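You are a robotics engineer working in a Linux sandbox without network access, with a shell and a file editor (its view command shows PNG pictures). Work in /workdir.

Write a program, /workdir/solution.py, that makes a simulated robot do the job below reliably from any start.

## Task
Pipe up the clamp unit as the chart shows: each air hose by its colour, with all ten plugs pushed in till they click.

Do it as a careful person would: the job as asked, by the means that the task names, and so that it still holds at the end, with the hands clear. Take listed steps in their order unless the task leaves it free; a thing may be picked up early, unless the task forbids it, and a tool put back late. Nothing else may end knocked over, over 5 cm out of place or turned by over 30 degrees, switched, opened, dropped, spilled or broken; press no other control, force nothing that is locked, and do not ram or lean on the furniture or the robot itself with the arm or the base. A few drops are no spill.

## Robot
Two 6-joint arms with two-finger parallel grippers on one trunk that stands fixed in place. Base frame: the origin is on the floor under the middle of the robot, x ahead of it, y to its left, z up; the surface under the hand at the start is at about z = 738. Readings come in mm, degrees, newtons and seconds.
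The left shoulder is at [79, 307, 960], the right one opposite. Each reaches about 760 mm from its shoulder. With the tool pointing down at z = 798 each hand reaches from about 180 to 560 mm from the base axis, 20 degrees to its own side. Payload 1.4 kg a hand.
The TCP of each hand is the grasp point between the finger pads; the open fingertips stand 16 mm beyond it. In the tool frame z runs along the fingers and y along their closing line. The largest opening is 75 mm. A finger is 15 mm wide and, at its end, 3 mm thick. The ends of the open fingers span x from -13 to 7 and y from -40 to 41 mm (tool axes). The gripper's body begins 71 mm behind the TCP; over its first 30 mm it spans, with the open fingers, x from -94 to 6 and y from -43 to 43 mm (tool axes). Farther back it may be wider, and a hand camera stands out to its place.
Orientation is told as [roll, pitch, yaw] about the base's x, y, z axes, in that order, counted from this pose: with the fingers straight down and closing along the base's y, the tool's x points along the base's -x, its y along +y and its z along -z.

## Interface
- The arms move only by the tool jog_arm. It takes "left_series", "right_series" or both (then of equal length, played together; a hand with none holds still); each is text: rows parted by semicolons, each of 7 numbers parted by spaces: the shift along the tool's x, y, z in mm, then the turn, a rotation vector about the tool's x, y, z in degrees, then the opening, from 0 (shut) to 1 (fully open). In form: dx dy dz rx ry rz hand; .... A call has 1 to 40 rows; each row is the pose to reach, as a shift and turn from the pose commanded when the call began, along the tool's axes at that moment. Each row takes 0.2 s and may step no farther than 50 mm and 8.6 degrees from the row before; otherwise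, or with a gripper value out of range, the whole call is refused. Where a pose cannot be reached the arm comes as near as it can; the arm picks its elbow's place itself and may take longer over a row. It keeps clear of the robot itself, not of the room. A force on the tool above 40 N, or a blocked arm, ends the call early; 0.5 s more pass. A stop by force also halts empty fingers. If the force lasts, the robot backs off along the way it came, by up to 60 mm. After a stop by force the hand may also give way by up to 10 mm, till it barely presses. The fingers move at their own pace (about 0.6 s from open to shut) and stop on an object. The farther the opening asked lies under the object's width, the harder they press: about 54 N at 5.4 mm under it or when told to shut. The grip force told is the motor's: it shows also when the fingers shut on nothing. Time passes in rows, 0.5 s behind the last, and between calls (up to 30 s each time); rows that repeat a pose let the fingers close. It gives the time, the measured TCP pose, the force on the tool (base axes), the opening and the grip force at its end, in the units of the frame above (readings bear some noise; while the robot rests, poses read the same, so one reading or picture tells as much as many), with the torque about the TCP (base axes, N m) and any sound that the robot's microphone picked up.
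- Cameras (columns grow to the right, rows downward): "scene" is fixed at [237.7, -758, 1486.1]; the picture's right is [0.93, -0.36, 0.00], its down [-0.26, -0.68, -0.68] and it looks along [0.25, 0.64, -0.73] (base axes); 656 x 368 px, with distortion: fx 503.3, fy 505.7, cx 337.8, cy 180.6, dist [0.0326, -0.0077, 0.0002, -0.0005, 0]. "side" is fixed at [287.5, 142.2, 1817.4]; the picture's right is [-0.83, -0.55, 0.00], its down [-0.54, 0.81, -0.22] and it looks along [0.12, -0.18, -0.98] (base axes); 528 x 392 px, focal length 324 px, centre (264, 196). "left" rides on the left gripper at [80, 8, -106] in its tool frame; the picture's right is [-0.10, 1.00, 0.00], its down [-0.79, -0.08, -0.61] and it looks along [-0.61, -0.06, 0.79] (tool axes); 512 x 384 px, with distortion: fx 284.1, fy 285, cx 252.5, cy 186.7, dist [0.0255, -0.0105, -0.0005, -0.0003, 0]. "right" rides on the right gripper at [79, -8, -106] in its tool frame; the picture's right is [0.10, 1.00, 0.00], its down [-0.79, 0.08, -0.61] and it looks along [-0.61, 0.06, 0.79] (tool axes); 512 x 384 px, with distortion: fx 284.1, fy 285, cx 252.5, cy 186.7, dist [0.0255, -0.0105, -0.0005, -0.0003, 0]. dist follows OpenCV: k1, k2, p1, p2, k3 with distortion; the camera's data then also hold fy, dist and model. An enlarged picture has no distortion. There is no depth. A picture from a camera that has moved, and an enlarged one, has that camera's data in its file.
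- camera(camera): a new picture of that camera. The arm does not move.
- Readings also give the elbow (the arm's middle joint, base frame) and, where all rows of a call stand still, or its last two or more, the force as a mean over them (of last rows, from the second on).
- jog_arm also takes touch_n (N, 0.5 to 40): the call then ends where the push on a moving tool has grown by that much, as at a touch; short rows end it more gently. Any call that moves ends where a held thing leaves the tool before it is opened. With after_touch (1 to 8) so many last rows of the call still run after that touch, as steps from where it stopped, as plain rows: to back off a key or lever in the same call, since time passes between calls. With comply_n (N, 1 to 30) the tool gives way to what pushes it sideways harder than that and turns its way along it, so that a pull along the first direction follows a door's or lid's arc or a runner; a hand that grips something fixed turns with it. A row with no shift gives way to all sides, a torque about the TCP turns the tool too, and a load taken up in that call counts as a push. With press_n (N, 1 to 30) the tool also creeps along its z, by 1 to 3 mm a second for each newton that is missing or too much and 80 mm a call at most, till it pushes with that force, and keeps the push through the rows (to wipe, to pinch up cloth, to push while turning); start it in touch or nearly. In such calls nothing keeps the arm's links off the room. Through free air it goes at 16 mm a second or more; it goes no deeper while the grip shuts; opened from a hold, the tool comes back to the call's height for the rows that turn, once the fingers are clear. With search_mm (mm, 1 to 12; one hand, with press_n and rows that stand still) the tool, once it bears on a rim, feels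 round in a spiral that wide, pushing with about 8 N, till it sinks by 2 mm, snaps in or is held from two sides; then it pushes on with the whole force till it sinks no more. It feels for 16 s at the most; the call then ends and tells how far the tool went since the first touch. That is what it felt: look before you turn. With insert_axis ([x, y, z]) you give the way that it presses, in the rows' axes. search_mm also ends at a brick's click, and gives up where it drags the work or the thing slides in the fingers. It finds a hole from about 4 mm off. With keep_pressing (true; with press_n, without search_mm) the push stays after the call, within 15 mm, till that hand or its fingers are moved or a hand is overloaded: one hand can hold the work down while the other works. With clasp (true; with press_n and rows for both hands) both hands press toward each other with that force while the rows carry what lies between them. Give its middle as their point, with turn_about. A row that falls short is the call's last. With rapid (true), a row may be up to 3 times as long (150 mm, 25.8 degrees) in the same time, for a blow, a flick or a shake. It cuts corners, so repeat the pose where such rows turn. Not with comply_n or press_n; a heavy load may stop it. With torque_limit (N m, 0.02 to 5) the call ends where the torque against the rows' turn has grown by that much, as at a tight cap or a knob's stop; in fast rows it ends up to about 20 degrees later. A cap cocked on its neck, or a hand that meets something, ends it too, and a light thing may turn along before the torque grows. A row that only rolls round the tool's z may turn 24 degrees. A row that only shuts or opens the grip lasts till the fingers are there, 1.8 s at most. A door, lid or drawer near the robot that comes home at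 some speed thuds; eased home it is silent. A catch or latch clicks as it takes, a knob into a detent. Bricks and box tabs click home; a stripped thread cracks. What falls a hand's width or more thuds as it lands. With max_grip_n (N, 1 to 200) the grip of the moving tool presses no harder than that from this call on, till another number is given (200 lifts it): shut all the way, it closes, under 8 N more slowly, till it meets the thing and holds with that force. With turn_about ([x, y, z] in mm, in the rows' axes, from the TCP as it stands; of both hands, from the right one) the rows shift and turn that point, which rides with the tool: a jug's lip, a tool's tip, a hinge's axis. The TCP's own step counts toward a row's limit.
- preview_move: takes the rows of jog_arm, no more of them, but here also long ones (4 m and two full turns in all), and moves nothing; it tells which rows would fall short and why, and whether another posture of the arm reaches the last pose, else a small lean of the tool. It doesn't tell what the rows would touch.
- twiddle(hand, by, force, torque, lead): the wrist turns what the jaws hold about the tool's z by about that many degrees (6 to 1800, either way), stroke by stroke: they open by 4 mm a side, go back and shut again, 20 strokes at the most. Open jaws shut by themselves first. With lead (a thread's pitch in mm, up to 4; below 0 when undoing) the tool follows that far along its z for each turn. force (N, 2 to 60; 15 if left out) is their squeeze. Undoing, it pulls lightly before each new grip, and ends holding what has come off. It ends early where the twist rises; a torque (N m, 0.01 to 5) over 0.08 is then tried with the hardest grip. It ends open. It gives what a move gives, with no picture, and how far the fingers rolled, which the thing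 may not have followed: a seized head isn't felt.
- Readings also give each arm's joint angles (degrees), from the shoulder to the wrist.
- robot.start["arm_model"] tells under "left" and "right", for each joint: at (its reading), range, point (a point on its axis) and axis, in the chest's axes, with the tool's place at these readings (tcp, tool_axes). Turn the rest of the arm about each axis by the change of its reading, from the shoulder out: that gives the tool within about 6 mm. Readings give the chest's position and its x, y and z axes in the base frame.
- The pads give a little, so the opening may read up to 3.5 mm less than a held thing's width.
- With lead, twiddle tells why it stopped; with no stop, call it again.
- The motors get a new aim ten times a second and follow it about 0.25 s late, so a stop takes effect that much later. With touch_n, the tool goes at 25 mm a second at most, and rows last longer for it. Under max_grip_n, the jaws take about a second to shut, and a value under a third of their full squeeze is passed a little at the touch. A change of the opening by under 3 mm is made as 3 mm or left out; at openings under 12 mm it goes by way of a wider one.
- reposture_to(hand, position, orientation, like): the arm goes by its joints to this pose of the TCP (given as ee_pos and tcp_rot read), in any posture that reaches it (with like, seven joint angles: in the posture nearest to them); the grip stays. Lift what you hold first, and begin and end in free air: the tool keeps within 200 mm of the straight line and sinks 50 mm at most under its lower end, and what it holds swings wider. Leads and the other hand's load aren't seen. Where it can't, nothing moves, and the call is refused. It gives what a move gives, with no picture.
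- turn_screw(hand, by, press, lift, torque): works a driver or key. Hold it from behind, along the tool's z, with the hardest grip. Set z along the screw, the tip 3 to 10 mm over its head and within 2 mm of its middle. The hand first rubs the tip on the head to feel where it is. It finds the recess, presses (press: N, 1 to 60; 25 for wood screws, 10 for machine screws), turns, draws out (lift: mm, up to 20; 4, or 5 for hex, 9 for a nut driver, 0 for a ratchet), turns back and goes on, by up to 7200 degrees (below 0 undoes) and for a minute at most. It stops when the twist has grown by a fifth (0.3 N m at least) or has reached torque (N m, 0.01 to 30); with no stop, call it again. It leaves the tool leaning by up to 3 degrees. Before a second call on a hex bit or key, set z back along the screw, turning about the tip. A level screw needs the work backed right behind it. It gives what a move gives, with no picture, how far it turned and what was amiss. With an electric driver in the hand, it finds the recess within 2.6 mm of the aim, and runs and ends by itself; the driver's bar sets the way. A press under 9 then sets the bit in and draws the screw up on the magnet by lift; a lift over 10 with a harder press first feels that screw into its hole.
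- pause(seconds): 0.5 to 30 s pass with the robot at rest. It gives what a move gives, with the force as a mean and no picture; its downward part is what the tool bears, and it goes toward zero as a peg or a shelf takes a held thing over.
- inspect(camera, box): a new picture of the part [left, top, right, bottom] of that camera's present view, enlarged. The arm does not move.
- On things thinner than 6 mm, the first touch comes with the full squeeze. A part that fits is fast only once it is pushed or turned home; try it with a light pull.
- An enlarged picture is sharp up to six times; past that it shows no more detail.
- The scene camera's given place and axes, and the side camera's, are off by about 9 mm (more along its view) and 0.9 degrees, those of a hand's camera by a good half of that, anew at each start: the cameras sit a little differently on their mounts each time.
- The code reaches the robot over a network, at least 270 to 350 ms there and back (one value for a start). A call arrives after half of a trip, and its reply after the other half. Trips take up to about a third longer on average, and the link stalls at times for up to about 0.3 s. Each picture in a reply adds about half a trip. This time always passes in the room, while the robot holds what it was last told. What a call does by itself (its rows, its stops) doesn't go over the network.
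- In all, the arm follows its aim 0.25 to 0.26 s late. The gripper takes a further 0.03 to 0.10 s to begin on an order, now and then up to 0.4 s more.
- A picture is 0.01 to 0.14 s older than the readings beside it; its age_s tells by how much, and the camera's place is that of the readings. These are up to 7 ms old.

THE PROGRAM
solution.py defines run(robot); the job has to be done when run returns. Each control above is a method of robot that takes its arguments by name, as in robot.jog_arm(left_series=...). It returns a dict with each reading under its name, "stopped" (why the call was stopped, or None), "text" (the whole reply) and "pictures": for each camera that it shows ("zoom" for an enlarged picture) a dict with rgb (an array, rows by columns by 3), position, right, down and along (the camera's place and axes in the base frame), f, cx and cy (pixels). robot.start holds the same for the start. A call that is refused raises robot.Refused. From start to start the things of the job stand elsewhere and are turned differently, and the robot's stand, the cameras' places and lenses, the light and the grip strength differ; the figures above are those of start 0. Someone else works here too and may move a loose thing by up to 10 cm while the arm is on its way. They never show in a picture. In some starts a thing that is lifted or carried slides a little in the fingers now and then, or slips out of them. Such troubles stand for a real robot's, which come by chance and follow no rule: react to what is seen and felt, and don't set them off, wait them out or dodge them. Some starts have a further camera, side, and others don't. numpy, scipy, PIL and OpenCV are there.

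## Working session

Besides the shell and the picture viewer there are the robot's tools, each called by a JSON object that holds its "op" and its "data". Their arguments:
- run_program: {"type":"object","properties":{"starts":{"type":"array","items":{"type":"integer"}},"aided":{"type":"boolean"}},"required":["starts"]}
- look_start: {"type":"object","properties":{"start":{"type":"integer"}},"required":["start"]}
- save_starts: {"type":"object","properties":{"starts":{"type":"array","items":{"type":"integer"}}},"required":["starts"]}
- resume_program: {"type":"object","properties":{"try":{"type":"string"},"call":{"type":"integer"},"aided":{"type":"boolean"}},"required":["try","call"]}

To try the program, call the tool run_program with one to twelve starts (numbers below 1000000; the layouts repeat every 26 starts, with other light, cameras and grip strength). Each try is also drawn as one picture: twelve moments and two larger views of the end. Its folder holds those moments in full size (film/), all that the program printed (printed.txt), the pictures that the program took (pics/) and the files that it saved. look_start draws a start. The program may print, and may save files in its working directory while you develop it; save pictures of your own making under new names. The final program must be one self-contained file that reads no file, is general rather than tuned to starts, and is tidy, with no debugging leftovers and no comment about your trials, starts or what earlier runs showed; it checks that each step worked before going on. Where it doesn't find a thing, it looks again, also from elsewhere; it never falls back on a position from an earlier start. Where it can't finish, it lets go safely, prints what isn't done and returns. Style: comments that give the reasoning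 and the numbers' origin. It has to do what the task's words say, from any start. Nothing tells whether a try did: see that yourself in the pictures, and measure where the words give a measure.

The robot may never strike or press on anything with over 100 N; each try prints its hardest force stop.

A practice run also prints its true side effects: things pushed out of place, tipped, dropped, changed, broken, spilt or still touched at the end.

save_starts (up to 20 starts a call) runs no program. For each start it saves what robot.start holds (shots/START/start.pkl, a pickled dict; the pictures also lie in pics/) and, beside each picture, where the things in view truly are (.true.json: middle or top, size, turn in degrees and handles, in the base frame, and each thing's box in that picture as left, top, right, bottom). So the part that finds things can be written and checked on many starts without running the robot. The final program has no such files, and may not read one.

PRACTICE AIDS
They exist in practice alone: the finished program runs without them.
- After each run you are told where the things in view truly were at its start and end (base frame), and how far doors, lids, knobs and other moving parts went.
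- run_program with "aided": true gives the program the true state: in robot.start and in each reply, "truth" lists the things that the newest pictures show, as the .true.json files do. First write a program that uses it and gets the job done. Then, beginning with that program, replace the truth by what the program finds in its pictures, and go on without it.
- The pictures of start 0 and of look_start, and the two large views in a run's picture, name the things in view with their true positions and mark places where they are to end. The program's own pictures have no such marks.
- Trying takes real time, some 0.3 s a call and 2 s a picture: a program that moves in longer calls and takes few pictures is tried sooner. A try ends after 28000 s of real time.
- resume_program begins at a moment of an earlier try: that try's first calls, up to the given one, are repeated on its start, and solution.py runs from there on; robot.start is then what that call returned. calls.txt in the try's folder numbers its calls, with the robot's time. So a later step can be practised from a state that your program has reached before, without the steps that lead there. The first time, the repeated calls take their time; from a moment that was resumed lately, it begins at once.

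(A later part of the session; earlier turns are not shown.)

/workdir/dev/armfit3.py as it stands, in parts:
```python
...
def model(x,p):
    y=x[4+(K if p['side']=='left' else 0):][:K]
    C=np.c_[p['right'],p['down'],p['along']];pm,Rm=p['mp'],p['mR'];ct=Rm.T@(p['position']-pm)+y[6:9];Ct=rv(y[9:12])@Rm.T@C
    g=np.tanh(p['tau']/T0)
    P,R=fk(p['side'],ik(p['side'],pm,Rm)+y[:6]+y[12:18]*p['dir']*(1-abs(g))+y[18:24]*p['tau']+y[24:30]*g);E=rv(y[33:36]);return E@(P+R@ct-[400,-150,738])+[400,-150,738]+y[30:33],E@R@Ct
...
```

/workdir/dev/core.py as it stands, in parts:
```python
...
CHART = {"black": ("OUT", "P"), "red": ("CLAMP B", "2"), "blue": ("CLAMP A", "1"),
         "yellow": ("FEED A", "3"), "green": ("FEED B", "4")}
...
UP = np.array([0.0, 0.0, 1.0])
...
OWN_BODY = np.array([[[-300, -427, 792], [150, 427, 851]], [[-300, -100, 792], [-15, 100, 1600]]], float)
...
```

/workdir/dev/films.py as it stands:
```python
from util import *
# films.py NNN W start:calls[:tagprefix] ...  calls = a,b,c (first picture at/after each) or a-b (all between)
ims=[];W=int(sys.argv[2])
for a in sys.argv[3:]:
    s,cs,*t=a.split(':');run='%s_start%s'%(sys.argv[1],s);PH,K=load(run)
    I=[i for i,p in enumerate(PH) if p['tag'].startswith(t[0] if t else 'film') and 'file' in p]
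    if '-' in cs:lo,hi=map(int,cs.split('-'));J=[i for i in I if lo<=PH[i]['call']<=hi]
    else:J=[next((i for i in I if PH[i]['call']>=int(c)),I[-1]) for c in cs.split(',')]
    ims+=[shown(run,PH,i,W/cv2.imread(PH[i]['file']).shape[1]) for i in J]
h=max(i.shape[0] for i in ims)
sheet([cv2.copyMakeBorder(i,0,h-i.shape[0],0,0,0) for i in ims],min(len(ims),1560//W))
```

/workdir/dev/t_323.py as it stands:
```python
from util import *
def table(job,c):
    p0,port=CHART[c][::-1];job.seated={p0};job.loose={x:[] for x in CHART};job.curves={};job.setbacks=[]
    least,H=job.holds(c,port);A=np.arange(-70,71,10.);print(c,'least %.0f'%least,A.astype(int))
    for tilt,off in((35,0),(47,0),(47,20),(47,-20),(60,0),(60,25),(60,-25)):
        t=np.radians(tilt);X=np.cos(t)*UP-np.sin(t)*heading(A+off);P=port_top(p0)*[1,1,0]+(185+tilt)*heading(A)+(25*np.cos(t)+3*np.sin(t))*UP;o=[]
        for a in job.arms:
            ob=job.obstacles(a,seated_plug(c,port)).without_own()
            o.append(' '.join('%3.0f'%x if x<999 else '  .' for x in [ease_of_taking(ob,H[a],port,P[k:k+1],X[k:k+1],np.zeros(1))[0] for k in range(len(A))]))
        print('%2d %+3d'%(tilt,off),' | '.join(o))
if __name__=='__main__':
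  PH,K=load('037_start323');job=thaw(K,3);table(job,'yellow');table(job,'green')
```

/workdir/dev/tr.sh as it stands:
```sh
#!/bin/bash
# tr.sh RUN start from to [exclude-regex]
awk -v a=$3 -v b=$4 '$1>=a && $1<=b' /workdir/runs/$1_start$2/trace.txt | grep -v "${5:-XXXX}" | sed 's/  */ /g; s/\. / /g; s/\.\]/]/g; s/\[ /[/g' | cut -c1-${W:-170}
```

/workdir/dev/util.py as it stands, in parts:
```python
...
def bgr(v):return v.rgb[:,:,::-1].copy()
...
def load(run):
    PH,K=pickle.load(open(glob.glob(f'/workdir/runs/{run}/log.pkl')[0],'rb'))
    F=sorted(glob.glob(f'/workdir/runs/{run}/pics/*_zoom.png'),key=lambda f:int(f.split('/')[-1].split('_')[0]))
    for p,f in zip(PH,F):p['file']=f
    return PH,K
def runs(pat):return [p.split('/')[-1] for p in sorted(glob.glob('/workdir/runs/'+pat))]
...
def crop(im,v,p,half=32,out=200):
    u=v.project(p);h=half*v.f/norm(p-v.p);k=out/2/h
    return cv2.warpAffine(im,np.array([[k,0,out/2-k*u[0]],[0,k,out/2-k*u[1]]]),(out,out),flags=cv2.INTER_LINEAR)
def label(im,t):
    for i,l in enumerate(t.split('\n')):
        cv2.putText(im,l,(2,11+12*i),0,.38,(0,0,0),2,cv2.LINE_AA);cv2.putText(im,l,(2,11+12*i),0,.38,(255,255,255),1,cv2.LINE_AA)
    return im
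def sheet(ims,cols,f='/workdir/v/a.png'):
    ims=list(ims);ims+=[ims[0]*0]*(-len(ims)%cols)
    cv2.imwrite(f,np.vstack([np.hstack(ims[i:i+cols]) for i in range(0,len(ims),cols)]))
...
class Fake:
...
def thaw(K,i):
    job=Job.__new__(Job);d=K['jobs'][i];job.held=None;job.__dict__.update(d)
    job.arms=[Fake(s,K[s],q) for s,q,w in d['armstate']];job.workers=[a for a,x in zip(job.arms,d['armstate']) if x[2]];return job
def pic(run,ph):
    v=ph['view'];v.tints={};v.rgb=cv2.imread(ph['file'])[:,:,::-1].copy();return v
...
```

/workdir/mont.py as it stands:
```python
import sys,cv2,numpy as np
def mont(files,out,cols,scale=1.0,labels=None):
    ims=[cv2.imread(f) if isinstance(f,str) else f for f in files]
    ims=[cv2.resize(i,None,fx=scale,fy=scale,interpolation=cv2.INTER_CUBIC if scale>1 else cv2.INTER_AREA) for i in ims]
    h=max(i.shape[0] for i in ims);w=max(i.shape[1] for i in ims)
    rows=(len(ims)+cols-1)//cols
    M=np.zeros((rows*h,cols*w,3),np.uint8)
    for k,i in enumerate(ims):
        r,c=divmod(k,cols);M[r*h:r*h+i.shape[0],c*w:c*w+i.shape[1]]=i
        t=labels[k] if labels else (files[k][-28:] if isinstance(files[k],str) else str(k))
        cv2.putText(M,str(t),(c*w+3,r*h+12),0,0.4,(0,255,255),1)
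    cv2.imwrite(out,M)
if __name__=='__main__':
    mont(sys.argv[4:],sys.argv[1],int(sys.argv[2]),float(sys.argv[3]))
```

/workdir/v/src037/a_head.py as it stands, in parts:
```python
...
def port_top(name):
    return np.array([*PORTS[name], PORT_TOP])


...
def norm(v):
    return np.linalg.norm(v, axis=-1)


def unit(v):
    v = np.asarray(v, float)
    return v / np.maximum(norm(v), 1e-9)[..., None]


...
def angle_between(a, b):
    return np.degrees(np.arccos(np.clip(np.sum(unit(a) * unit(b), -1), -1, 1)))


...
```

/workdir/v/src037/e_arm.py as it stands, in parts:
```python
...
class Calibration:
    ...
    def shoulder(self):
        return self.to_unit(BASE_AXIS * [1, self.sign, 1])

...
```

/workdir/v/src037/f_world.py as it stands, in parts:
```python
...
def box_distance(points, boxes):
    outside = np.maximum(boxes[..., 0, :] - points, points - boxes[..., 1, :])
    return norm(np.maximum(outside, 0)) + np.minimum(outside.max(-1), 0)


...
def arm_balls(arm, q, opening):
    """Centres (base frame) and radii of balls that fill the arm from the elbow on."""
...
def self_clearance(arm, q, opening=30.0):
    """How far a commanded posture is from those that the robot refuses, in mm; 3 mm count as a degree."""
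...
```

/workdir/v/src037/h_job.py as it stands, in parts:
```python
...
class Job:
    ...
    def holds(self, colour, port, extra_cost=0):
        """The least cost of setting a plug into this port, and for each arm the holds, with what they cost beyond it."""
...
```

View /workdir/v/a.png

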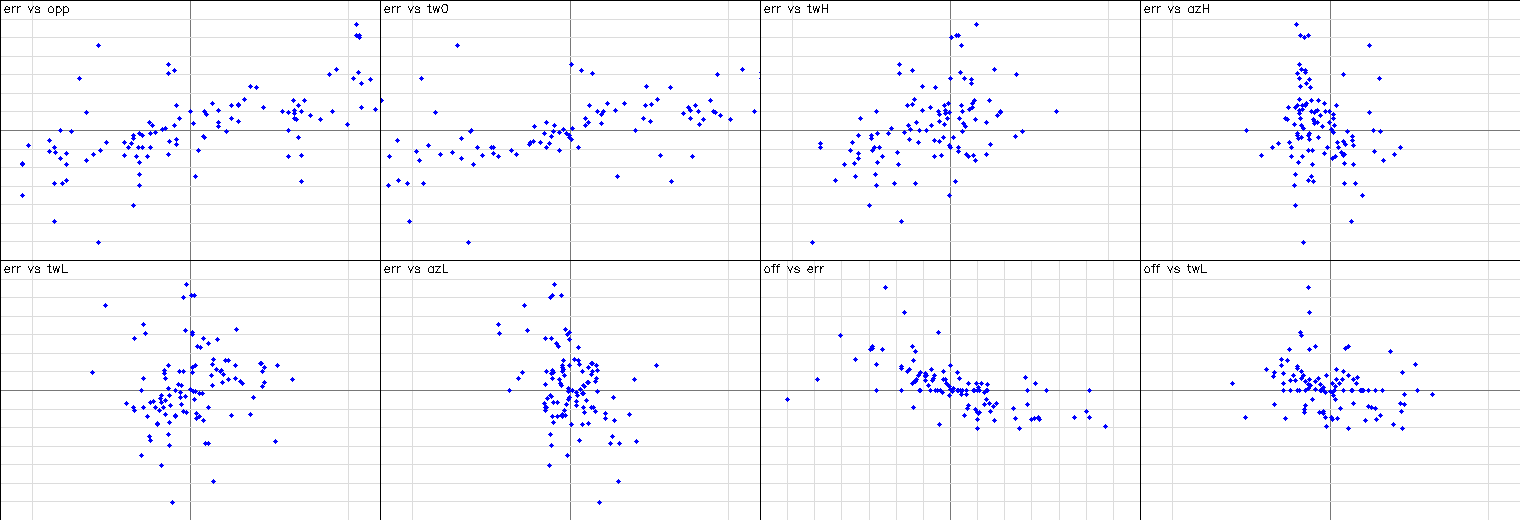

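```bash
cd /workdir/dev; for s in 8 112 320; do echo == $s; grep "carried [34]\|survey green\| lay \|## .*green" ../runs/037_start$s/trace.txt | sed 's/  */ /g' | cut -c1-120 | awk '!($0~/survey/ && $0~/s[01]\.[0-9]+., .p/)' | tail -22; done; python3 films.py 037 390 320:132-262
```

```text
== 8
289 578 lay p[144.6 218.4 26. ] tilt 45 az 50 s0.00
358 695 ## drawing the green hose nearer with the right arm
371 724 ## taking the green hose to port 4 with the left arm
393 766 ## the fingers do not get round the green plug
405 776 ## taking the green hose to port 4 with the left arm
427 820 ## the fingers do not get round the green plug
439 830 ## taking the green hose to port 4 with the left arm
461 873 ## the fingers do not get round the green plug
473 883 ## taking the green hose to port 4 with the left arm
511 985 carried 4 side 52 aim -50
538 1033 ## the green plug did not click in port 4
542 1040 carried 4 side 48 False
590 1131 ## the green plug did not click in port 4
595 1144 carried 4 side 48 False
650 1242 survey green []
651 1242 ## beginning the green hose afresh
687 1307 survey green ['p[ 0. -92. 50.3] tilt 0 az -180 s1.00']
== 112
626 1198 ## taking the green hose to port 4 with the left arm
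638 1232 ## the green plug cannot be set in as it is held
652 1242 ## taking the green hose to port 4 with the left arm
662 1278 ## the fingers do not get round the green plug
677 1292 ## shifting the green hose with the right arm
692 1332 lay p[139.9 121.9 11.8] tilt 90 az -120 s0.73
714 1355 ## taking the green hose to port 4 with the left arm
735 1426 carried 4 side 48 aim -50
753 1454 ## the green plug did not click in port 4
757 1464 carried 4 side 48 False
785 1511 ## the green plug did not click in port 4
789 1520 carried 4 side 48 False
830 1583 survey green ['p[ 151. -224.3 23.3] tilt 43 az 35 s0.95']
831 1583 ## shifting the green hose with the right arm
846 1620 lay p[144.6 80.4 26. ] tilt 45 az 50 s0.55
860 1641 survey green ['p[ 180.6 -215.7 21.2] tilt 38 az 17 s0.84']
861 1641 ## beginning the green hose afresh
895 1727 carried 3 side 52 aim -50
951 1824 lay p[ 184.3 -175.1 27.9] tilt 45 az -35 s0.71
977 1878 lay p[224.1 -65.6 27.9] tilt 45 az -5 s0.52
1006 1933 lay p[144.5 126.4 26. ] tilt 45 az 50 s0.00
1033 1953 ## not done: black into OUT, black into P, yellow into FEED A, green into FEED B, green into 4
== 320
220 418 ## shifting the green hose with the right arm
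233 454 lay p[144.6 80.4 26. ] tilt 45 az 50 s0.60
249 477 survey green ['p[151.8 21. 20.8] tilt 45 az 71 s0.70']
250 477 ## beginning the green hose afresh
262 477 ## taking the green hose to port 4 with the left arm
293 593 carried 4 side 48 aim -50
313 625 ## the green plug did not click in port 4
317 633 carried 4 side 52 False
355 678 survey green ['p[ 211.6 -185.3 15.7] tilt 61 az -12 s0.93']
356 678 ## shifting the green hose with the right arm
369 718 lay p[144.6 80.4 26. ] tilt 45 az 50 s0.61
386 739 survey green ['p[152.6 5.1 13.4] tilt 66 az 76 s0.82']
387 739 ## beginning the green hose afresh
399 739 ## taking the green hose to port 4 with the left arm
404 779 ## the green plug cannot be taken as it lies
491 948 lay p[203.9 -3.1 26. ] tilt 45 az -25 s0.60
641 1234 lay p[224.1 65.6 31. ] tilt 45 az 5 s0.79
880 1706 lay p[139.8 362.1 11.8] tilt 90 az 90 s0.00
921 1779 lay p[139.8 386.1 11.8] tilt 90 az 100 s0.00
962 1865 lay p[139.9 1.9 11.8] tilt 90 az -100 s0.00
996 1929 lay p[139.9 1.9 11.8] tilt 90 az -100 s0.00
1030 1995 lay p[139.8 -70.1 11.8] tilt 90 az -110 s0.00
```

View /workdir/v/a.png

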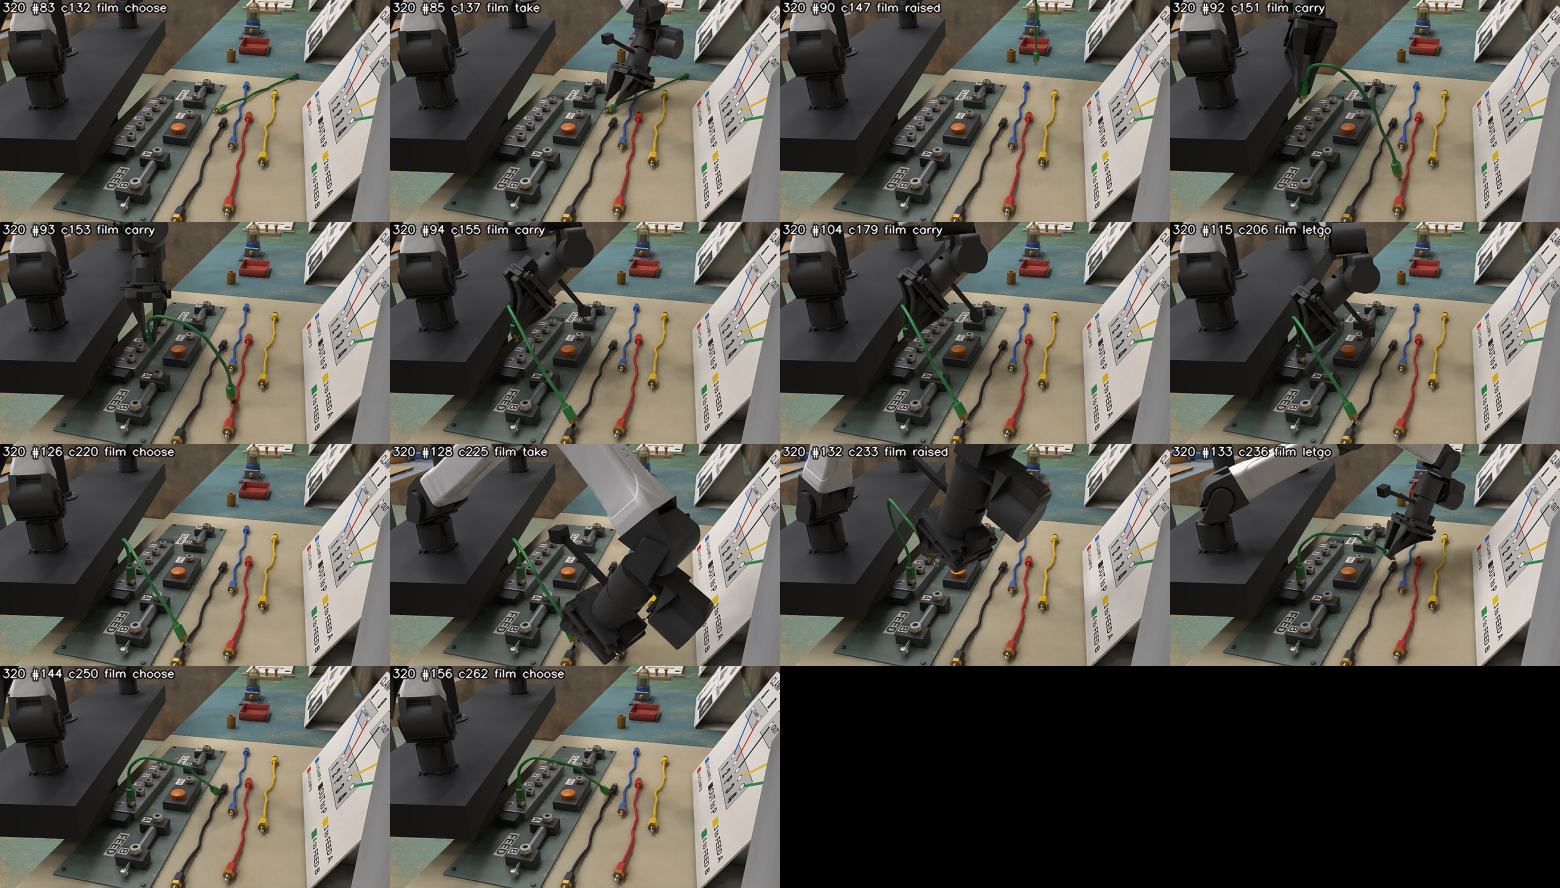

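```bash
cd /workdir/dev; cat > t_8.py <<'E'
from t_323 import *
for run,n in(('037_start320',220),):
  PH,K=load(run);job=thaw(K,[d['n'] for d in K['jobs']].index(n));print([a.model.shoulder() for a in job.arms])
  for c in('green','yellow'):
    job.loose={x:[] for x in CHART};job.curves={};job.seated=set()
    for port in CHART[c][::-1]:
      least,H=job.holds(c,port)
      for a in job.arms:
        for sl,(h,cs) in zip(SLANTS,H[a]):
          if cs.min()<900:print(port,a.side,sl,' '.join('%d:%.0f'%(4*k,x+least) for k,x in enumerate(cs) if x<900 and k%2==0))
      job.seated={port}
    table(job,c)
E
python3 t_8.py
```

```text
[array([-233.6,  441.3,  222.7]), array([-122.3, -145.9,  219.1])]
4 left 54 48:232
4 left 58 48:123
FEED B right 50 80:29 88:5 96:61 104:518 232:576
FEED B right 54 88:7 96:27 104:126
FEED B right 58 88:65 96:4 104:106
FEED B right 62 96:24 104:95
green least 3 [-70 -60 -50 -40 -30 -20 -10   0  10  20  30  40  50  60  70]
35  +0   .   .   .   .   .   .   .   .   .   .   .   .   .   .   . |   .   .   .   .   .   .   .   .   .   .   .   .   .   .   .
47  +0   .   .   .   .   .   .   .   .   .   .   .   .   .   .   . |   .   .   .   .   .   .   .   .   .   .   .   .   .   .   .
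47 +20   .   .   .   .   .   .   .   .   .   .   .   .   .   .   . |   .   .   .   .   .   .   .   .   .   .   .   .   .   .   .
47 -20   .   .   .   .   .   .   .   .   .   .   .   .   .   .   . |   .   .   .   .   .   .   .   .   .   .   .   .   .   .   .
60  +0   .   .   .   .   .   .   .   .   .   .   .   .   .   .   . |   .   .   .   .   .   .   .   .   .   .   .   .   .   .   .
60 +25   .   .   .   .   .   .   .   .   .   .   .   .   .   .   . |   .   .   .   .   .   .   .   .   .   .   .   .   .   .   .
60 -25   .   .   .   .   .   .   .   .   .   .   .   .   .   .   . |   .   .   .   .   .   .   .   .   .   .   .   .   .   .   .
3 left 50 40:77 48:92 56:107 64:411
3 left 54 40:60 48:76 56:92 64:108
3 left 58 40:56 48:64 56:80 64:97 72:432
3 left 62 40:65 48:137 56:72 64:91
FEED A left 50 80:76 88:63 96:53 104:84 112:646
FEED A left 54 80:72 88:79 96:70 104:94
FEED A left 58 72:60 80:73 96:83 104:98
FEED A left 62 72:45
FEED A right 50 112:62 120:132 248:389 256:35
FEED A right 54 248:228
FEED A right 58 248:77
yellow least 35 [-70 -60 -50 -40 -30 -20 -10   0  10  20  30  40  50  60  70]
35  +0   .   .   .   .   .  61  37  11  10  10  10  10  10   .   . |   .   .  77  49  76  49  49  52   .   .   .   .   .   .   .
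47  +0   .   .   .   .   . 115  16  12  11  11  10  10  10  12   . | 206 133  89  76  77  71  54  58   .   .   .   .   .   .   .
47 +20   .   .   .   .  96  22  12  11  11  11  10  10  10  12   . |   .   .   .   .   .   .   .   .   .   .   .   .   .   .   .
47 -20   .   .   .   .   .   .   .  17  12  11  11  10  10  12   . |   . 117  51  42  44  42  42  43  43  43  54  54  54   .   .
60  +0   .   .   .   .   .   .   .  38  13  11  11  10  10  13   . |   . 123 120 122 133 216   .   .   .   .   .   .   .   .   .
60 +25   .   .   .   .   .   .  44  33  13  13  11  10  10  13   . |   .   .   .   .   .   .   .   .   .   .   .   .   .   .   .
60 -25   .   .   .   .   .   .   .   .  63  38  14  13  10  11   . |   .  47  43  42  44  44  51  54  56 103 121 135 216   .   .
```

```bash
cd /workdir/dev; cat > t_end.py <<'E'
from util import *
az=lambda v:np.degrees(np.arctan2(v[...,1],v[...,0]))
def nominal(port,view,p):
    P=p+(20-p[2])*(view.p-p)/(view.p-p)[2];d=(P-port_top(port))*[1,1,0];t=np.radians(np.clip(norm(d)-183,25,55))
    return P,np.cos(t)*UP-np.sin(t)*unit(d)
S=[];ims=[]
for run in runs('03[2-7]_*'):
    try:PH,K=load(run)
    except Exception:continue
    J=K['jobs']
    for a,j,b in zip(J,J[1:],J[2:]):
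        for c in CHART:
            s=set(CHART[c])&j['seated']
            if len(s)!=1 or (set(CHART[c])&a['seated']):continue
            port=s.pop();I=[i for i,p in enumerate(PH) if a['n']<p['call']<j['n'] and p['tag'].startswith('measure<confirm') and p['fits'] and p['fits'][-1][6]==c]
            G=[p['fits'][-1] for p in PH if j['n']<p['call']<b['n'] and p['tag'].startswith('measure<look') and p['fits'] and p['fits'][-1][6]==c]
            if not I:print(run,j['n'],c,'no fit');continue
            i=I[0];f=PH[i]['fits'][-1];v=PH[i]['view'];P,X=nominal(port,v,f[3]);g=G[0] if G and G[0][3][2]<40 else None
            e=[angle_between(f[4][:,2],g[4][:,2]),angle_between(X,g[4][:,2]),norm(f[3]-g[3]),norm(P-g[3])] if g else [-1]*4
            S.append([f[5],angle_between(X,v.p-P),angle_between(X,f[4][:,2]),*e])
            if f[5]<.66 or e[0]>15:print(run,j['n'],c,len(I),'s%.2f'%f[5],np.round(S[-1][1:]).astype(int));ims.append(label(crop(bgr(pic(run,PH[i])),v,f[3],40,150),run[4:]+c))
print(len(S));sheet(ims,10)
E
python3 t_end.py
```

```text
032_start102 155 green no fit
032_start102 332 yellow no fit
032_start102 501 blue no fit
032_start102 828 red no fit
032_start119 115 red no fit
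032_start119 224 yellow no fit
032_start119 401 blue no fit
032_start119 501 green no fit
032_start119 665 black no fit
032_start12 167 black no fit
032_start12 410 red no fit
032_start12 711 blue no fit
032_start12 817 yellow no fit
032_start14 207 black no fit
032_start14 351 red no fit
032_start14 478 blue no fit
032_start14 631 yellow no fit
032_start14 814 green no fit
032_start17 153 black no fit
032_start17 407 red no fit
032_start17 559 blue no fit
032_start17 714 yellow no fit
032_start17 824 green no fit
032_start2 154 green no fit
032_start2 290 yellow no fit
032_start2 398 black no fit
032_start2 510 red no fit
032_start20 141 black no fit
032_start20 331 red no fit
032_start20 506 yellow no fit
032_start20 669 green no fit
032_start20 789 blue no fit
032_start21 127 black no fit
032_start21 226 yellow no fit
032_start21 318 red no fit
032_start21 401 blue no fit
032_start21 482 green no fit
032_start24 204 black no fit
032_start24 350 red no fit
032_start24 489 yellow no fit
032_start24 582 blue no fit
032_start24 688 green no fit
032_start4 181 black no fit
032_start4 349 red no fit
032_start4 514 blue no fit
032_start4 678 yellow no fit
032_start4 884 green no fit
032_start7 126 black no fit
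032_start7 229 yellow no fit
032_start7 363 green no fit
032_start7 485 red no fit
032_start7 570 blue no fit
032_start8 241 blue no fit
032_start8 358 red no fit
032_start8 680 green no fit
032_start8 729 black no fit
035_start102 184 yellow no fit
035_start102 341 black no fit
035_start102 484 red no fit
035_start102 607 blue no fit
035_start102 708 green no fit
035_start12 158 black no fit
035_start12 319 red no fit
035_start12 481 blue no fit
035_start12 592 yellow no fit
035_start12 776 green no fit
035_start2 157 green no fit
035_start2 338 yellow no fit
035_start2 513 blue no fit
035_start2 606 red no fit
035_start2 756 black no fit
035_start200 124 black no fit
035_start200 224 red no fit
035_start200 326 blue no fit
035_start201 114 black no fit
035_start201 279 yellow no fit
035_start201 476 red no fit
035_start201 592 green no fit
035_start201 685 blue no fit
035_start204 118 black no fit
035_start204 239 yellow no fit
035_start204 307 red no fit
035_start204 500 green no fit
035_start204 588 blue no fit
035_start205 136 black no fit
035_start205 265 red no fit
035_start205 366 yellow no fit
035_start205 462 green no fit
035_start205 574 blue no fit
035_start209 116 blue no fit
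035_start209 229 red no fit
035_start209 327 black no fit
035_start209 423 yellow no fit
035_start209 553 green no fit
035_start21 126 black no fit
035_start21 249 yellow no fit
035_start21 359 red no fit
035_start21 448 blue no fit
035_start21 565 green no fit
035_start211 157 black no fit
035_start211 262 red no fit
035_start211 363 blue no fit
035_start211 530 yellow no fit
035_start211 657 green no fit
035_start4 179 black no fit
035_start4 368 red no fit
035_start4 538 blue no fit
035_start4 691 yellow no fit
035_start4 834 green no fit
035_start8 135 blue no fit
035_start8 254 red no fit
035_start8 391 green no fit
035_start8 443 black no fit
035_start8 547 yellow no fit
037_start102 157 blue 1 s0.62 [32  6  0  6  2  2]
037_start102 257 red 1 s0.64 [31  5  0  6  3  3]
037_start102 376 yellow 1 s0.49 [23 51 50  2 10  8]
037_start102 528 green 1 s0.63 [29  8  1  8  2  2]
037_start102 650 black 1 s0.63 [29  3  0  3  3  3]
037_start111 281 blue 2 s0.36 [ 19 138 145  13  13  14]
037_start111 487 yellow 1 s0.59 [ 20 126 122  10  13   3]
037_start111 622 yellow 2 s0.51 [16 40 31 13  5  2]
037_start111 822 green 2 s0.19 [15 34 41 15 65 66]
037_start112 934 yellow 2 s0.24 [ 32 145 171  29 114 121]
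037_start200 129 yellow 2 s0.54 [ 31  99 104   8  18   4]
037_start200 557 green 2 s0.21 [19 58 58  8 47 34]
037_start201 551 yellow 1 s0.36 [ 20 159 159   5  13   7]
037_start201 685 green 1 s0.17 [16 28 24  6 25 27]
037_start302 104 black 2 s0.33 [19 46 48  2 27 21]
037_start302 215 red 2 s0.03 [10 34 37  4 56 57]
037_start302 319 blue 2 s0.14 [11 37 38  1 27 26]
037_start308 355 yellow 2 s0.54 [ 19 131 139   9   9   7]
037_start308 457 red 2 s0.02 [ 54  13  29  42 229 227]
037_start308 551 green 2 s0.25 [ 7  7 14 12 51 46]
037_start320 356 green 2 s0.23 [101   9  36  32 103 108]
037_start322 362 yellow 1 s0.60 [62 63 71  9 11  4]
037_start322 670 green 2 s0.54 [62  3  0  3  1  8]
037_start322 937 blue 2 s0.23 [ 30   6  26  32 184 179]
037_start323 174 yellow 1 s0.52 [ 21 125  -1  -1  -1  -1]
037_start323 557 yellow 1 s0.01 [ 26  38  30  14 120 121]
037_start323 745 yellow 1 s0.01 [26 50 -1 -1 -1 -1]
037_start323 976 yellow 1 s0.53 [  7 146 180  33   6   6]
037_start8 651 green 1 s0.26 [15 18 -1 -1 -1 -1]
63
```

View /workdir/v/a.png

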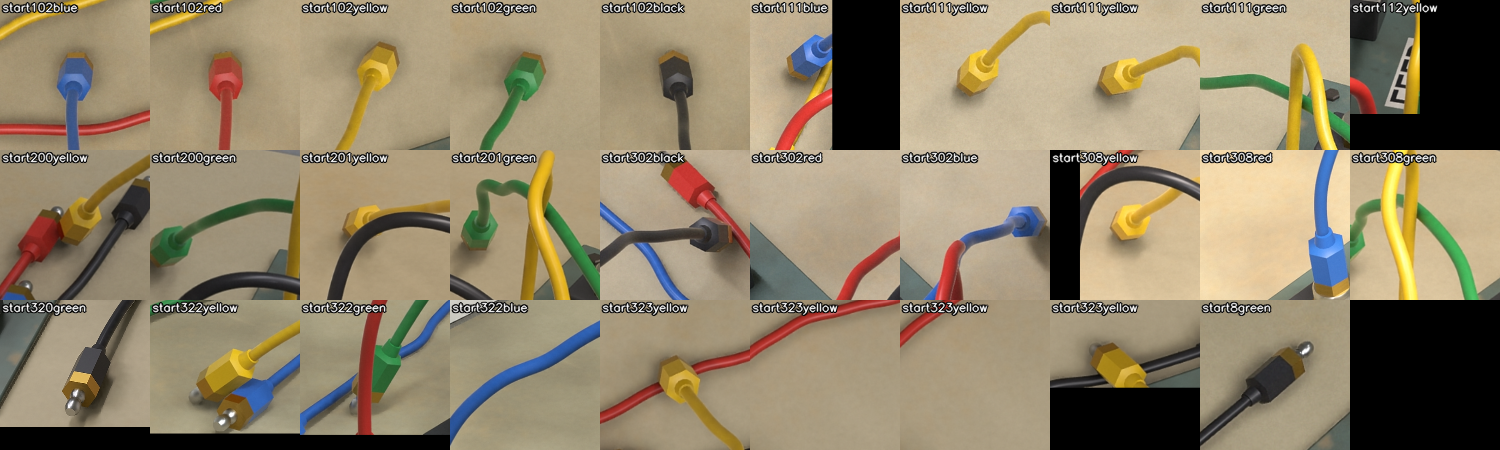

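```bash
cd /workdir/dev; W=300 ./tr.sh 037 320 155 206 "creep\|hold #" | cut -c1-290 | head -48; cat ../src/e_arm.py | sed -n 60,225p
```

```text
155 317 carried 4 side 48 aim -50
157 322 move enter<set_in<handle 1 l [66 70 39 49 37 -66] [6 -83 81] err [-1.5 0.3 0.7]
158 322 port [-4.8 4 -2.1] f0.60 TIP [4.9 -5.5 11.7] lean [0.8 0.2] F [0.8 -1.1 2.7]
160 326 port [-2.5 3 -2.1] f0.80 TIP [-2.6 -1.2 0.2] lean [0.8 0.3] F [-1.7 -11.5 0.1]
162 329 port [-2.4 3.4 -1.4] f0.77 TIP [-2.4 0.2 1.7] lean [0.7 -0 ] F [-0.5 0.6 0.5]
164 333 port [-2.6 3.8 -1.3] f0.74 TIP [-0.6 1.4 3.3] lean [-0 -1.6] F [-0 -4.2 -0.1]
166 336 port [-2.9 3.5 -1 ] f0.74 TIP [0.6 1.9 4.8] lean [-0.5 -1.6] F [0.3 6.6 0.4]
168 342 press 4 True F [2.3 -3.7 5.3] tip z -7.2 lean 0.7
169 342 port [-1.5 0.8 -3.2] f0.74 TIP [-0.4 -0.2 -4 ] lean [0.3 -0.8] F [0.3 4.3 5.3]
170 344 ## !call 170 jog_arm {'left hand out of reach, approached as far as the arm can': "row 3 (row 3: the arm would meet the robot's body; short by 12.0 mm and 2.0 degrees)"}
171 345 press 8 False F [0.2 1.4 0.9] tip z -9.3 lean 1.1
172 347 press 3 True F [3.5 -5.7 6.2] tip z -10.7 lean 0.9
173 349 press 1 True F [5 -7.1 3 ] tip z -9.2 lean 1.3
174 351 press 0 True F [5.6 -9.2 0.3] tip z -8.4 lean 1.4
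175 351 port [-1.3 2.3 -0.6] f0.84 TIP [-0.1 0.1 -7.8] lean [-0.9 -1.2] F [0.9 10.7 0.3]
175 351 ## the green plug did not click in port 4
176 355 move lift<pull_out<set_in 1 l [65 70 34 54 37 -68] [13 -80 101] err [3.3 3.4 -11.4]
178 360 move go<carry<set_in 3 l [66 70 36 52 37 -66] [8 -81 94] err [0.8 2.8 -8.9]
179 360 carried 4 side 48 False
181 364 move enter<set_in<handle 1 l [66 70 38 48 37 -66] [8 -84 82] err [1.3 -0.5 1.5]
182 364 port [-1.1 2.7 -1.6] f0.76 TIP [0.5 -1.2 12.1] lean [0.4 -0.4] F [-0.2 1.7 1.2]
184 367 port [-2.5 3.6 -2.1] f0.74 TIP [1.2 3 9.6] lean [0 -1.4] F [-1 -2.3 1.2]
186 373 press 4 True F [3.3 -3.8 7.5] tip z -3.5 lean 0.7
187 373 port [-3.3 2.2 -3.5] f0.73 TIP [0.5 -2.4 -0 ] lean [0.6 0.6] F [-0.4 5 7.5]
188 378 move enter<set_in<handle 1 l [66 71 39 47 36 -65] [7 -82 72] err [-0.4 1.1 -8.8]
189 378 port [-0.7 2.8 0.3] f0.78 TIP [0.4 -4.3 -0.1] lean [-0.3 0.8] F [0.7 13.3 -1.9]
191 381 port [-2.4 3.2 -1.3] f0.75 TIP [-0.1 3.2 7.5] lean [0.2 -1 ] F [-1 0.1 -0.5]
193 385 port [-2.3 3.1 -2.2] f0.76 TIP [-0.4 -0.3 4.3] lean [0.2 0.2] F [-1.4 -1.9 2.5]
195 389 port [-2.1 3.5 -1.2] f0.75 TIP [0.1 1 3.4] lean [0 -1.2] F [0.4 5.6 0.1]
197 394 press 4 True F [-5.2 8.9 4.3] tip z -7.3 lean 0.4
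198 394 port [-3.8 1.7 -3.6] f0.74 TIP [-0.1 -0.2 -3.7] lean [0.4 -0.2] F [-0.9 -10.3 4.3]
199 397 press 8 True F [2.4 -5.4 11.2] tip z -12.9 lean 0.7
200 399 press 12 True F [-3.3 3.9 14.3] tip z -15.5 lean 1.1
201 401 !call 201 jog_arm {'heard': 'snap'}
201 401 press 16 True F [-2.4 2.1 16.4] tip z -20.8 lean 1.2
202 403 press 7 True F [-4.6 8.1 8.1] tip z -18.6 lean 0.8
203 405 press 2 True F [3 -4.5 6 ] tip z -15.9 lean 0.1
204 407 press 0 True F [-2.6 4.4 0.5] tip z -14.8 lean 0.3
205 407 port [-5.3 4.3 -1.7] f0.72 TIP [0.1 0 -13 ] lean [-0.1 -0.3] F [-0.5 -5.1 0.5]

    def joints(self, p, R):
        """The readings at which the tool truly has this pose."""
        q = inverse(self.sign, p @ self.axes.T + self.origin, self.axes @ R)
        return q - self.joint_error(q - self.x[6:12])

    def add(self, q, view, points, pixels):
        """Take in that these points of the unit were seen at these pixels, and fit anew."""
        # A mark is found to 0.15 pixels; the play of the joints moves all marks of a view together.
        nudged = np.array([view.moved(*self.camera(q + nudge)).project(points).ravel()
                           for nudge in [np.zeros(6), *np.diag(self.PLAY)]])
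        play = nudged[1:] - nudged[0]
        weight = np.linalg.inv(np.linalg.cholesky(0.15 ** 2 * np.eye(pixels.size) + play.T @ play))
        self.sightings.append((q, view, points, pixels, weight))
        self.fit()
        errors = [norm(miss).mean() for miss in self.misses()]
        if len(errors) > 4 and max(errors) > 8:     # play accounts for 4 pixels at most: the marks were mixed up
            del self.sightings[int(np.argmax(errors))]
            self.fit()

    def misses(self):
        cameras = self.camera(np.array([sighting[0] for sighting in self.sightings]))
        return [view.moved(p, R).project(marks) - seen
                for (_, view, marks, seen, _), p, R in zip(self.sightings, *cameras)]

    def fit(self):
        def residual(x):
            self.use(x)
            weighted = [sighting[-1] @ miss.ravel() for sighting, miss in zip(self.sightings, self.misses())]
            return np.concatenate([*weighted, x / self.SPREAD])

        x = least_squares(residual, self.x, x_scale=self.SPREAD, max_nfev=10).x
        self.use(least_squares(residual, x, x_scale=self.SPREAD, loss="soft_l1", f_scale=2.5, max_nfev=15).x)


# Measured on the arms: a joint's torque in N m for each degree that the command leads it, the
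# leads at which friction lets it turn backwards and forwards, and how exactly it then stops.
STIFFNESS = np.radians([80, 80, 80, 10, 10, 10])
LEADS = np.array([[-0.3, -1.65, -1.1, -0.95, -0.8, -0.7], [0.3, 1.2, 0.65, 1.05, 0.95, 0.7]])
SCATTER = np.array([0.1, 0.2, 0.25, 0.2, 0.15, 0.15])
RUN_UP = 0.8                                        # a joint that breaks loose jumps by about half of this
FULL_OPENING = 75.0


class Arm:
    """Drives one arm by joint angles and keeps track of the pose last commanded."""

    def __init__(self, robot, side, sounds):
        self.robot, self.side, self.sounds = robot, side, sounds
        self.sign = 1 if side == "right" else -1
        self.read(robot.start)
        self.camera = Camera(robot, side)
        p, R = forward(self.sign, self.q)[:2]
        self.model = Calibration(self.sign, (self.camera.p - p) @ R, R.T @ self.camera.R)
        self.opening = min(self.width, FULL_OPENING)
        self.leads = LEADS.copy()
        self.resync()

    def read(self, reply):
        # The third joint angle is a dummy. The others are rounded, which the TCP's place makes up for.
        told = np.delete(np.array(reply[self.side + "_joint angles"], float), 2)
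        rest = reply[self.side + "_ee_pos"] - forward(self.sign, told)[0]
        self.q = told + np.degrees(rest @ np.linalg.pinv(levers(self.sign, told, np.zeros(3)), 0.1))
        self.width = reply[self.side + "_grip_width"]
        self.force = np.array(reply[self.side + "_wrist_force"], float)
        self.sounds.update(sound for sound in ("snap", "pop") if sound in str(reply.get("heard")))

    def resync(self):
        """Rows count from the commanded pose, which is never told: so command the present one."""
        self.command = self.q.copy()
        p, R = forward(self.sign, self.command)[:2]
        angles = Rotation.from_matrix(R @ TOOL_DOWN).as_euler("xyz", degrees=True)
        try:
            self.read(self.robot.reposture_to(hand=self.side, position=p.tolist(), orientation=angles.tolist(),
                                              like=np.insert(self.command, 2, 0).tolist()))
        except self.robot.Refused:
            pass                                    # then the measured pose is the best guess

    def pose(self):
        return self.model.tool(self.q)

    def series(self, commands):
        p0, R0 = forward(self.sign, self.command)[:2]
        p, R = forward(self.sign, np.array(commands))[:2]
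        rows = np.c_[(p - p0) @ R0, turn_vector(R0.T @ R), np.full(len(p), self.opening / FULL_OPENING)]
        return {self.side + "_series": "; ".join(" ".join("%.3f" % value for value in row) for row in rows)}

    def play(self, commands, **options):
        """Send one row for each set of joint angles. False if the robot cut them short."""
        for first in range(0, len(commands), 40):
            part = commands[first:first + 40]
            try:
                reply = self.robot.jog_arm(**self.series(part), **options)
            except self.robot.Refused:
                return False
            self.read(reply)
            self.command = part[-1]
            if reply["stopped"] or "out of reach" in reply["text"]:
                self.resync()
                return False
        return True

    def spaced(self, waypoints, pace=1.0):
        """Rows through the waypoints, each within the 50 mm and 8.6 degrees that a row may take."""
        rows, last = [], self.command
        for q in waypoints:
            p, R = forward(self.sign, np.linspace(last, q, 11))[:2]
            steps = max(norm(np.diff(p, axis=0)).max() / 45,
                        norm(turn_vector(R[1:] @ R[:-1].transpose(0, 2, 1))).max() / 8)
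            rows += list(np.linspace(last, q, int(10 * steps / pace) + 2)[1:])
            last = q
        return rows

    def lead(self, way=0.0):
        """The leads that turn the joints this way (-1 or 1), or leave them to their friction (0)."""
        return self.leads.mean(0) + way * (self.leads[1] - self.leads[0]) / 2

    def move(self, waypoints, pace=1.0):
        """Go through joint waypoints, and wait three rows for the joints to come to rest."""
        commands, last = [], self.q
        for q in waypoints:
            lead = self.lead(0.9 * np.clip((q - last) / 0.3, -1, 1))
            commands += [last + 0.05 * (q - last) + lead, q + lead]
            last = q
        return self.play(self.spaced(commands, pace) + 3 * commands[-1:])

    def creep(self, turns, free=True):
        """Turn some joints by a little. One that has less than RUN_UP to go first backs off upwards."""
        downwards = np.where(levers(self.sign, self.q, np.zeros(3))[:, 2] > 1, -1, 1)
        short = (abs(turns) < RUN_UP) & (turns != 0)
        way = np.where(short, downwards, np.sign(turns))
        goal = self.q + turns
        start = np.where(short, goal - way * RUN_UP, self.q)
        back = 2 * [start + self.lead(-way * short)]
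        forth = list(np.linspace(start, goal, 4) + self.lead(way))
        if self.play(self.spaced(back + forth) + 3 * forth[-1:]) and free:
            self.leads += 0.4 * np.clip(goal - self.q, -0.5, 0.5) * [way < 0, way > 0]
            self.leads = np.clip(self.leads, LEADS - 0.6, LEADS + 0.6)

    def sweeps(self, point):
        """For a degree of each joint: the shift of this point of the tool, then its turn, in the unit's frame."""
        axes = forward(self.sign, self.q)[3]
        return np.c_[np.radians(levers(self.sign, self.q, point)) @ self.model.axes, axes @ self.model.axes]

    def steer(self, point, change, gauges):
        """Shift and turn the tool about a point of it, using those few joints that will leave the least error.

        Each row of gauges is a direction of change divided by the error that can be borne in it."""
        effect, wanted = self.sweeps(point) @ gauges.T, gauges @ change
        options = []
        for used in itertools.product((0, 1), repeat=6):
            part = effect * np.c_[list(used)]
            turns = np.linalg.solve(part @ part.T + 0.01 * np.eye(6), part @ wanted) * used
            error = np.sum((turns @ part - wanted) ** 2) + np.sum((SCATTER[:, None] * part) ** 2) + 0.01 * turns @ turns
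            options.append((error, turns))
        self.creep(min(options[1:], key=lambda option: option[0])[1])

    def grip(self, opening, lead=0.0, **options):
        self.opening = opening
        return self.play(self.spaced(5 * [self.q + lead + self.lead(np.clip(4 * lead, -1, 1))]), **options)

    def photo(self, target=None, span=None):
        self.camera.p, self.camera.R = self.model.camera(self.q)
        return self.camera.photo(target, span)
```

```bash
cd /workdir/dev; for f in ../runs/03[57]_*/trace.txt; do grep -A1 "out of reach" $f | grep -v "^--" | sed "s/hand out of reach, approached as far as the arm can//; s/  */ /g; s/## !call [0-9]* jog_arm//; s/the arm would meet the robot's body/BODY/" | cut -c1-130 | paste - - | sed "s/^/$(echo $f | cut -d/ -f3) /"; done; cat > t_clip.py <<'E'
from util import *
import re
for run in runs('03[57]_*'):
    N=[int(l.split()[0]) for l in open('../runs/%s/trace.txt'%run) if 'out of reach' in l]
    if not N:continue
    PH,K=load(run)
    for n in N:
        c=next(c for c in K['calls'] if c['n']>=n);a=Fake(c['side'],K[c['side']]);C,r=arm_balls(a,c['cmd'],17.);d=box_distance(C[...,None,:],OWN_BODY).min(-1)-r;k=d.argmin(1)
        print(run,n,self_clearance(a,c['cmd'],17.).round()[:12],k[-1],C[-1,k[-1]].round(),len(r))
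E
python3 t_clip.py
```

```text
037_start112 553 1082  {'left ': "row 1 (row 1: BODY; short by 10.0 mm and 1.0 degrees)"}	554 1083 press 8 False F [-2.2 1.8 -0.6] tip z -7.3 lean 1.9
037_start112 571 1113  {'left ': "row 1 (row 1: BODY; short by 5.0 mm and 1.0 degrees)"}	572 1114 press 8 False F [ 3.2 -5.3 0.6] tip z -4.6 lean 2.5
037_start112 595 1155  {'left ': "row 1 (row 1: BODY; short by 11.0 mm and 2.0 degrees)"}	596 1156 press 8 False F [0.1 0.5 0.2] tip z -5.3 lean 2.2
037_start112 748 1448  {'left ': "row 1 (row 1: BODY; short by 11.0 mm and 2.0 degrees)"}	749 1449 press 8 False F [ 2.7 -5.4 0.5] tip z -3.2 lean 2.4
037_start112 780 1504  {'left ': "row 2 (row 2: BODY; short by 17.0 mm and 2.0 degrees)"}	781 1505 press 8 False F [-2.6 5.9 1. ] tip z -7.7 lean 2.1
037_start112 815 1567  {'left ': "row 2 (row 2: BODY; short by 17.0 mm and 3.0 degrees)"}	816 1568 press 6 False F [-2.2 4.7 0.6] tip z -13.6 lean 1.1
037_start302 301 601  {'left ': "row 8 (row 8: BODY; short by 6.0 mm and 2.0 degrees)", 'heard': 'snap'}	302 602 press 21 False F [ 0.6 -1.6 2.8] tip z -12.3 lean 1.3
037_start320 170 344  {'left ': "row 3 (row 3: BODY; short by 12.0 mm and 2.0 degrees)"}	171 345 press 8 False F [0.2 1.4 0.9] tip z -9.3 lean 1.1
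037_start320 308 618  {'left ': "row 2 (row 2: BODY; short by 18.0 mm and 3.0 degrees)"}	309 619 press 8 False F [-1.8 3.5 -0.9] tip z -5.7 lean 2.7
037_start320 333 662  {'left ': "row 2 (row 2: BODY; short by 6.0 mm and 1.0 degrees)"}	334 663 press 7 False F [-2.2 4.7 1.9] tip z -14.1 lean 2.0
037_start320 745 1442  {'right ': "row 8 (row 8: BODY; short by 3.0 mm and 1.0 degrees)"}	746 1443 press 21 False F [0.6 1.6 2.8] tip z -11.3 lean 1.6
037_start8 533 1026  {'left ': "row 3 (row 3: BODY; short by 9.0 mm and 1.0 degrees)"}	534 1027 press 12 False F [-1.9 4.9 0.6] tip z -8.6 lean 2.3
037_start8 607 1166  {'left ': "row 4 (row 4: BODY; short by 13.0 mm and 2.0 degrees)"}	608 1168 press 7 False F [ 1.4 -0.3 0.8] tip z -12.4 lean 1.3
037_start112 553 [3. 4. 4. 4. 4.] 18 [ 181. -238.  835.] 46
037_start112 571 [3. 4. 4. 4. 4.] 18 [ 181. -240.  840.] 46
037_start112 595 [3. 4. 4. 4. 4.] 18 [ 181. -238.  835.] 46
037_start112 748 [2. 3. 3. 3. 3.] 18 [ 180. -237.  837.] 46
037_start112 780 [3. 4. 4. 4. 4.] 18 [ 181. -240.  844.] 46
037_start112 815 [4. 4. 3. 3. 3. 3.] 18 [ 180. -237.  842.] 46
037_start302 301 [12. 16. 13. 10.  6.  3. -1. -6.] 38 [172. 196. 780.] 46
037_start320 170 [7. 5. 3. 3. 3. 3.] 18 [ 180. -237.  847.] 46
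037_start320 308 [3. 3. 3. 3. 3.] 18 [ 180. -240.  845.] 46
037_start320 333 [4. 4. 4. 4. 4. 4. 4.] 18 [ 181. -232.  837.] 46
037_start320 745 [ 8.  7.  9.  6.  3.  0. -2. -5.] 35 [ 171. -249.  836.] 46
037_start8 533 [3. 3. 4. 4. 4. 4.] 18 [ 181. -219.  826.] 46
037_start8 607 [4. 4. 4. 4. 4. 4. 4.] 18 [ 181. -233.  846.] 46
```

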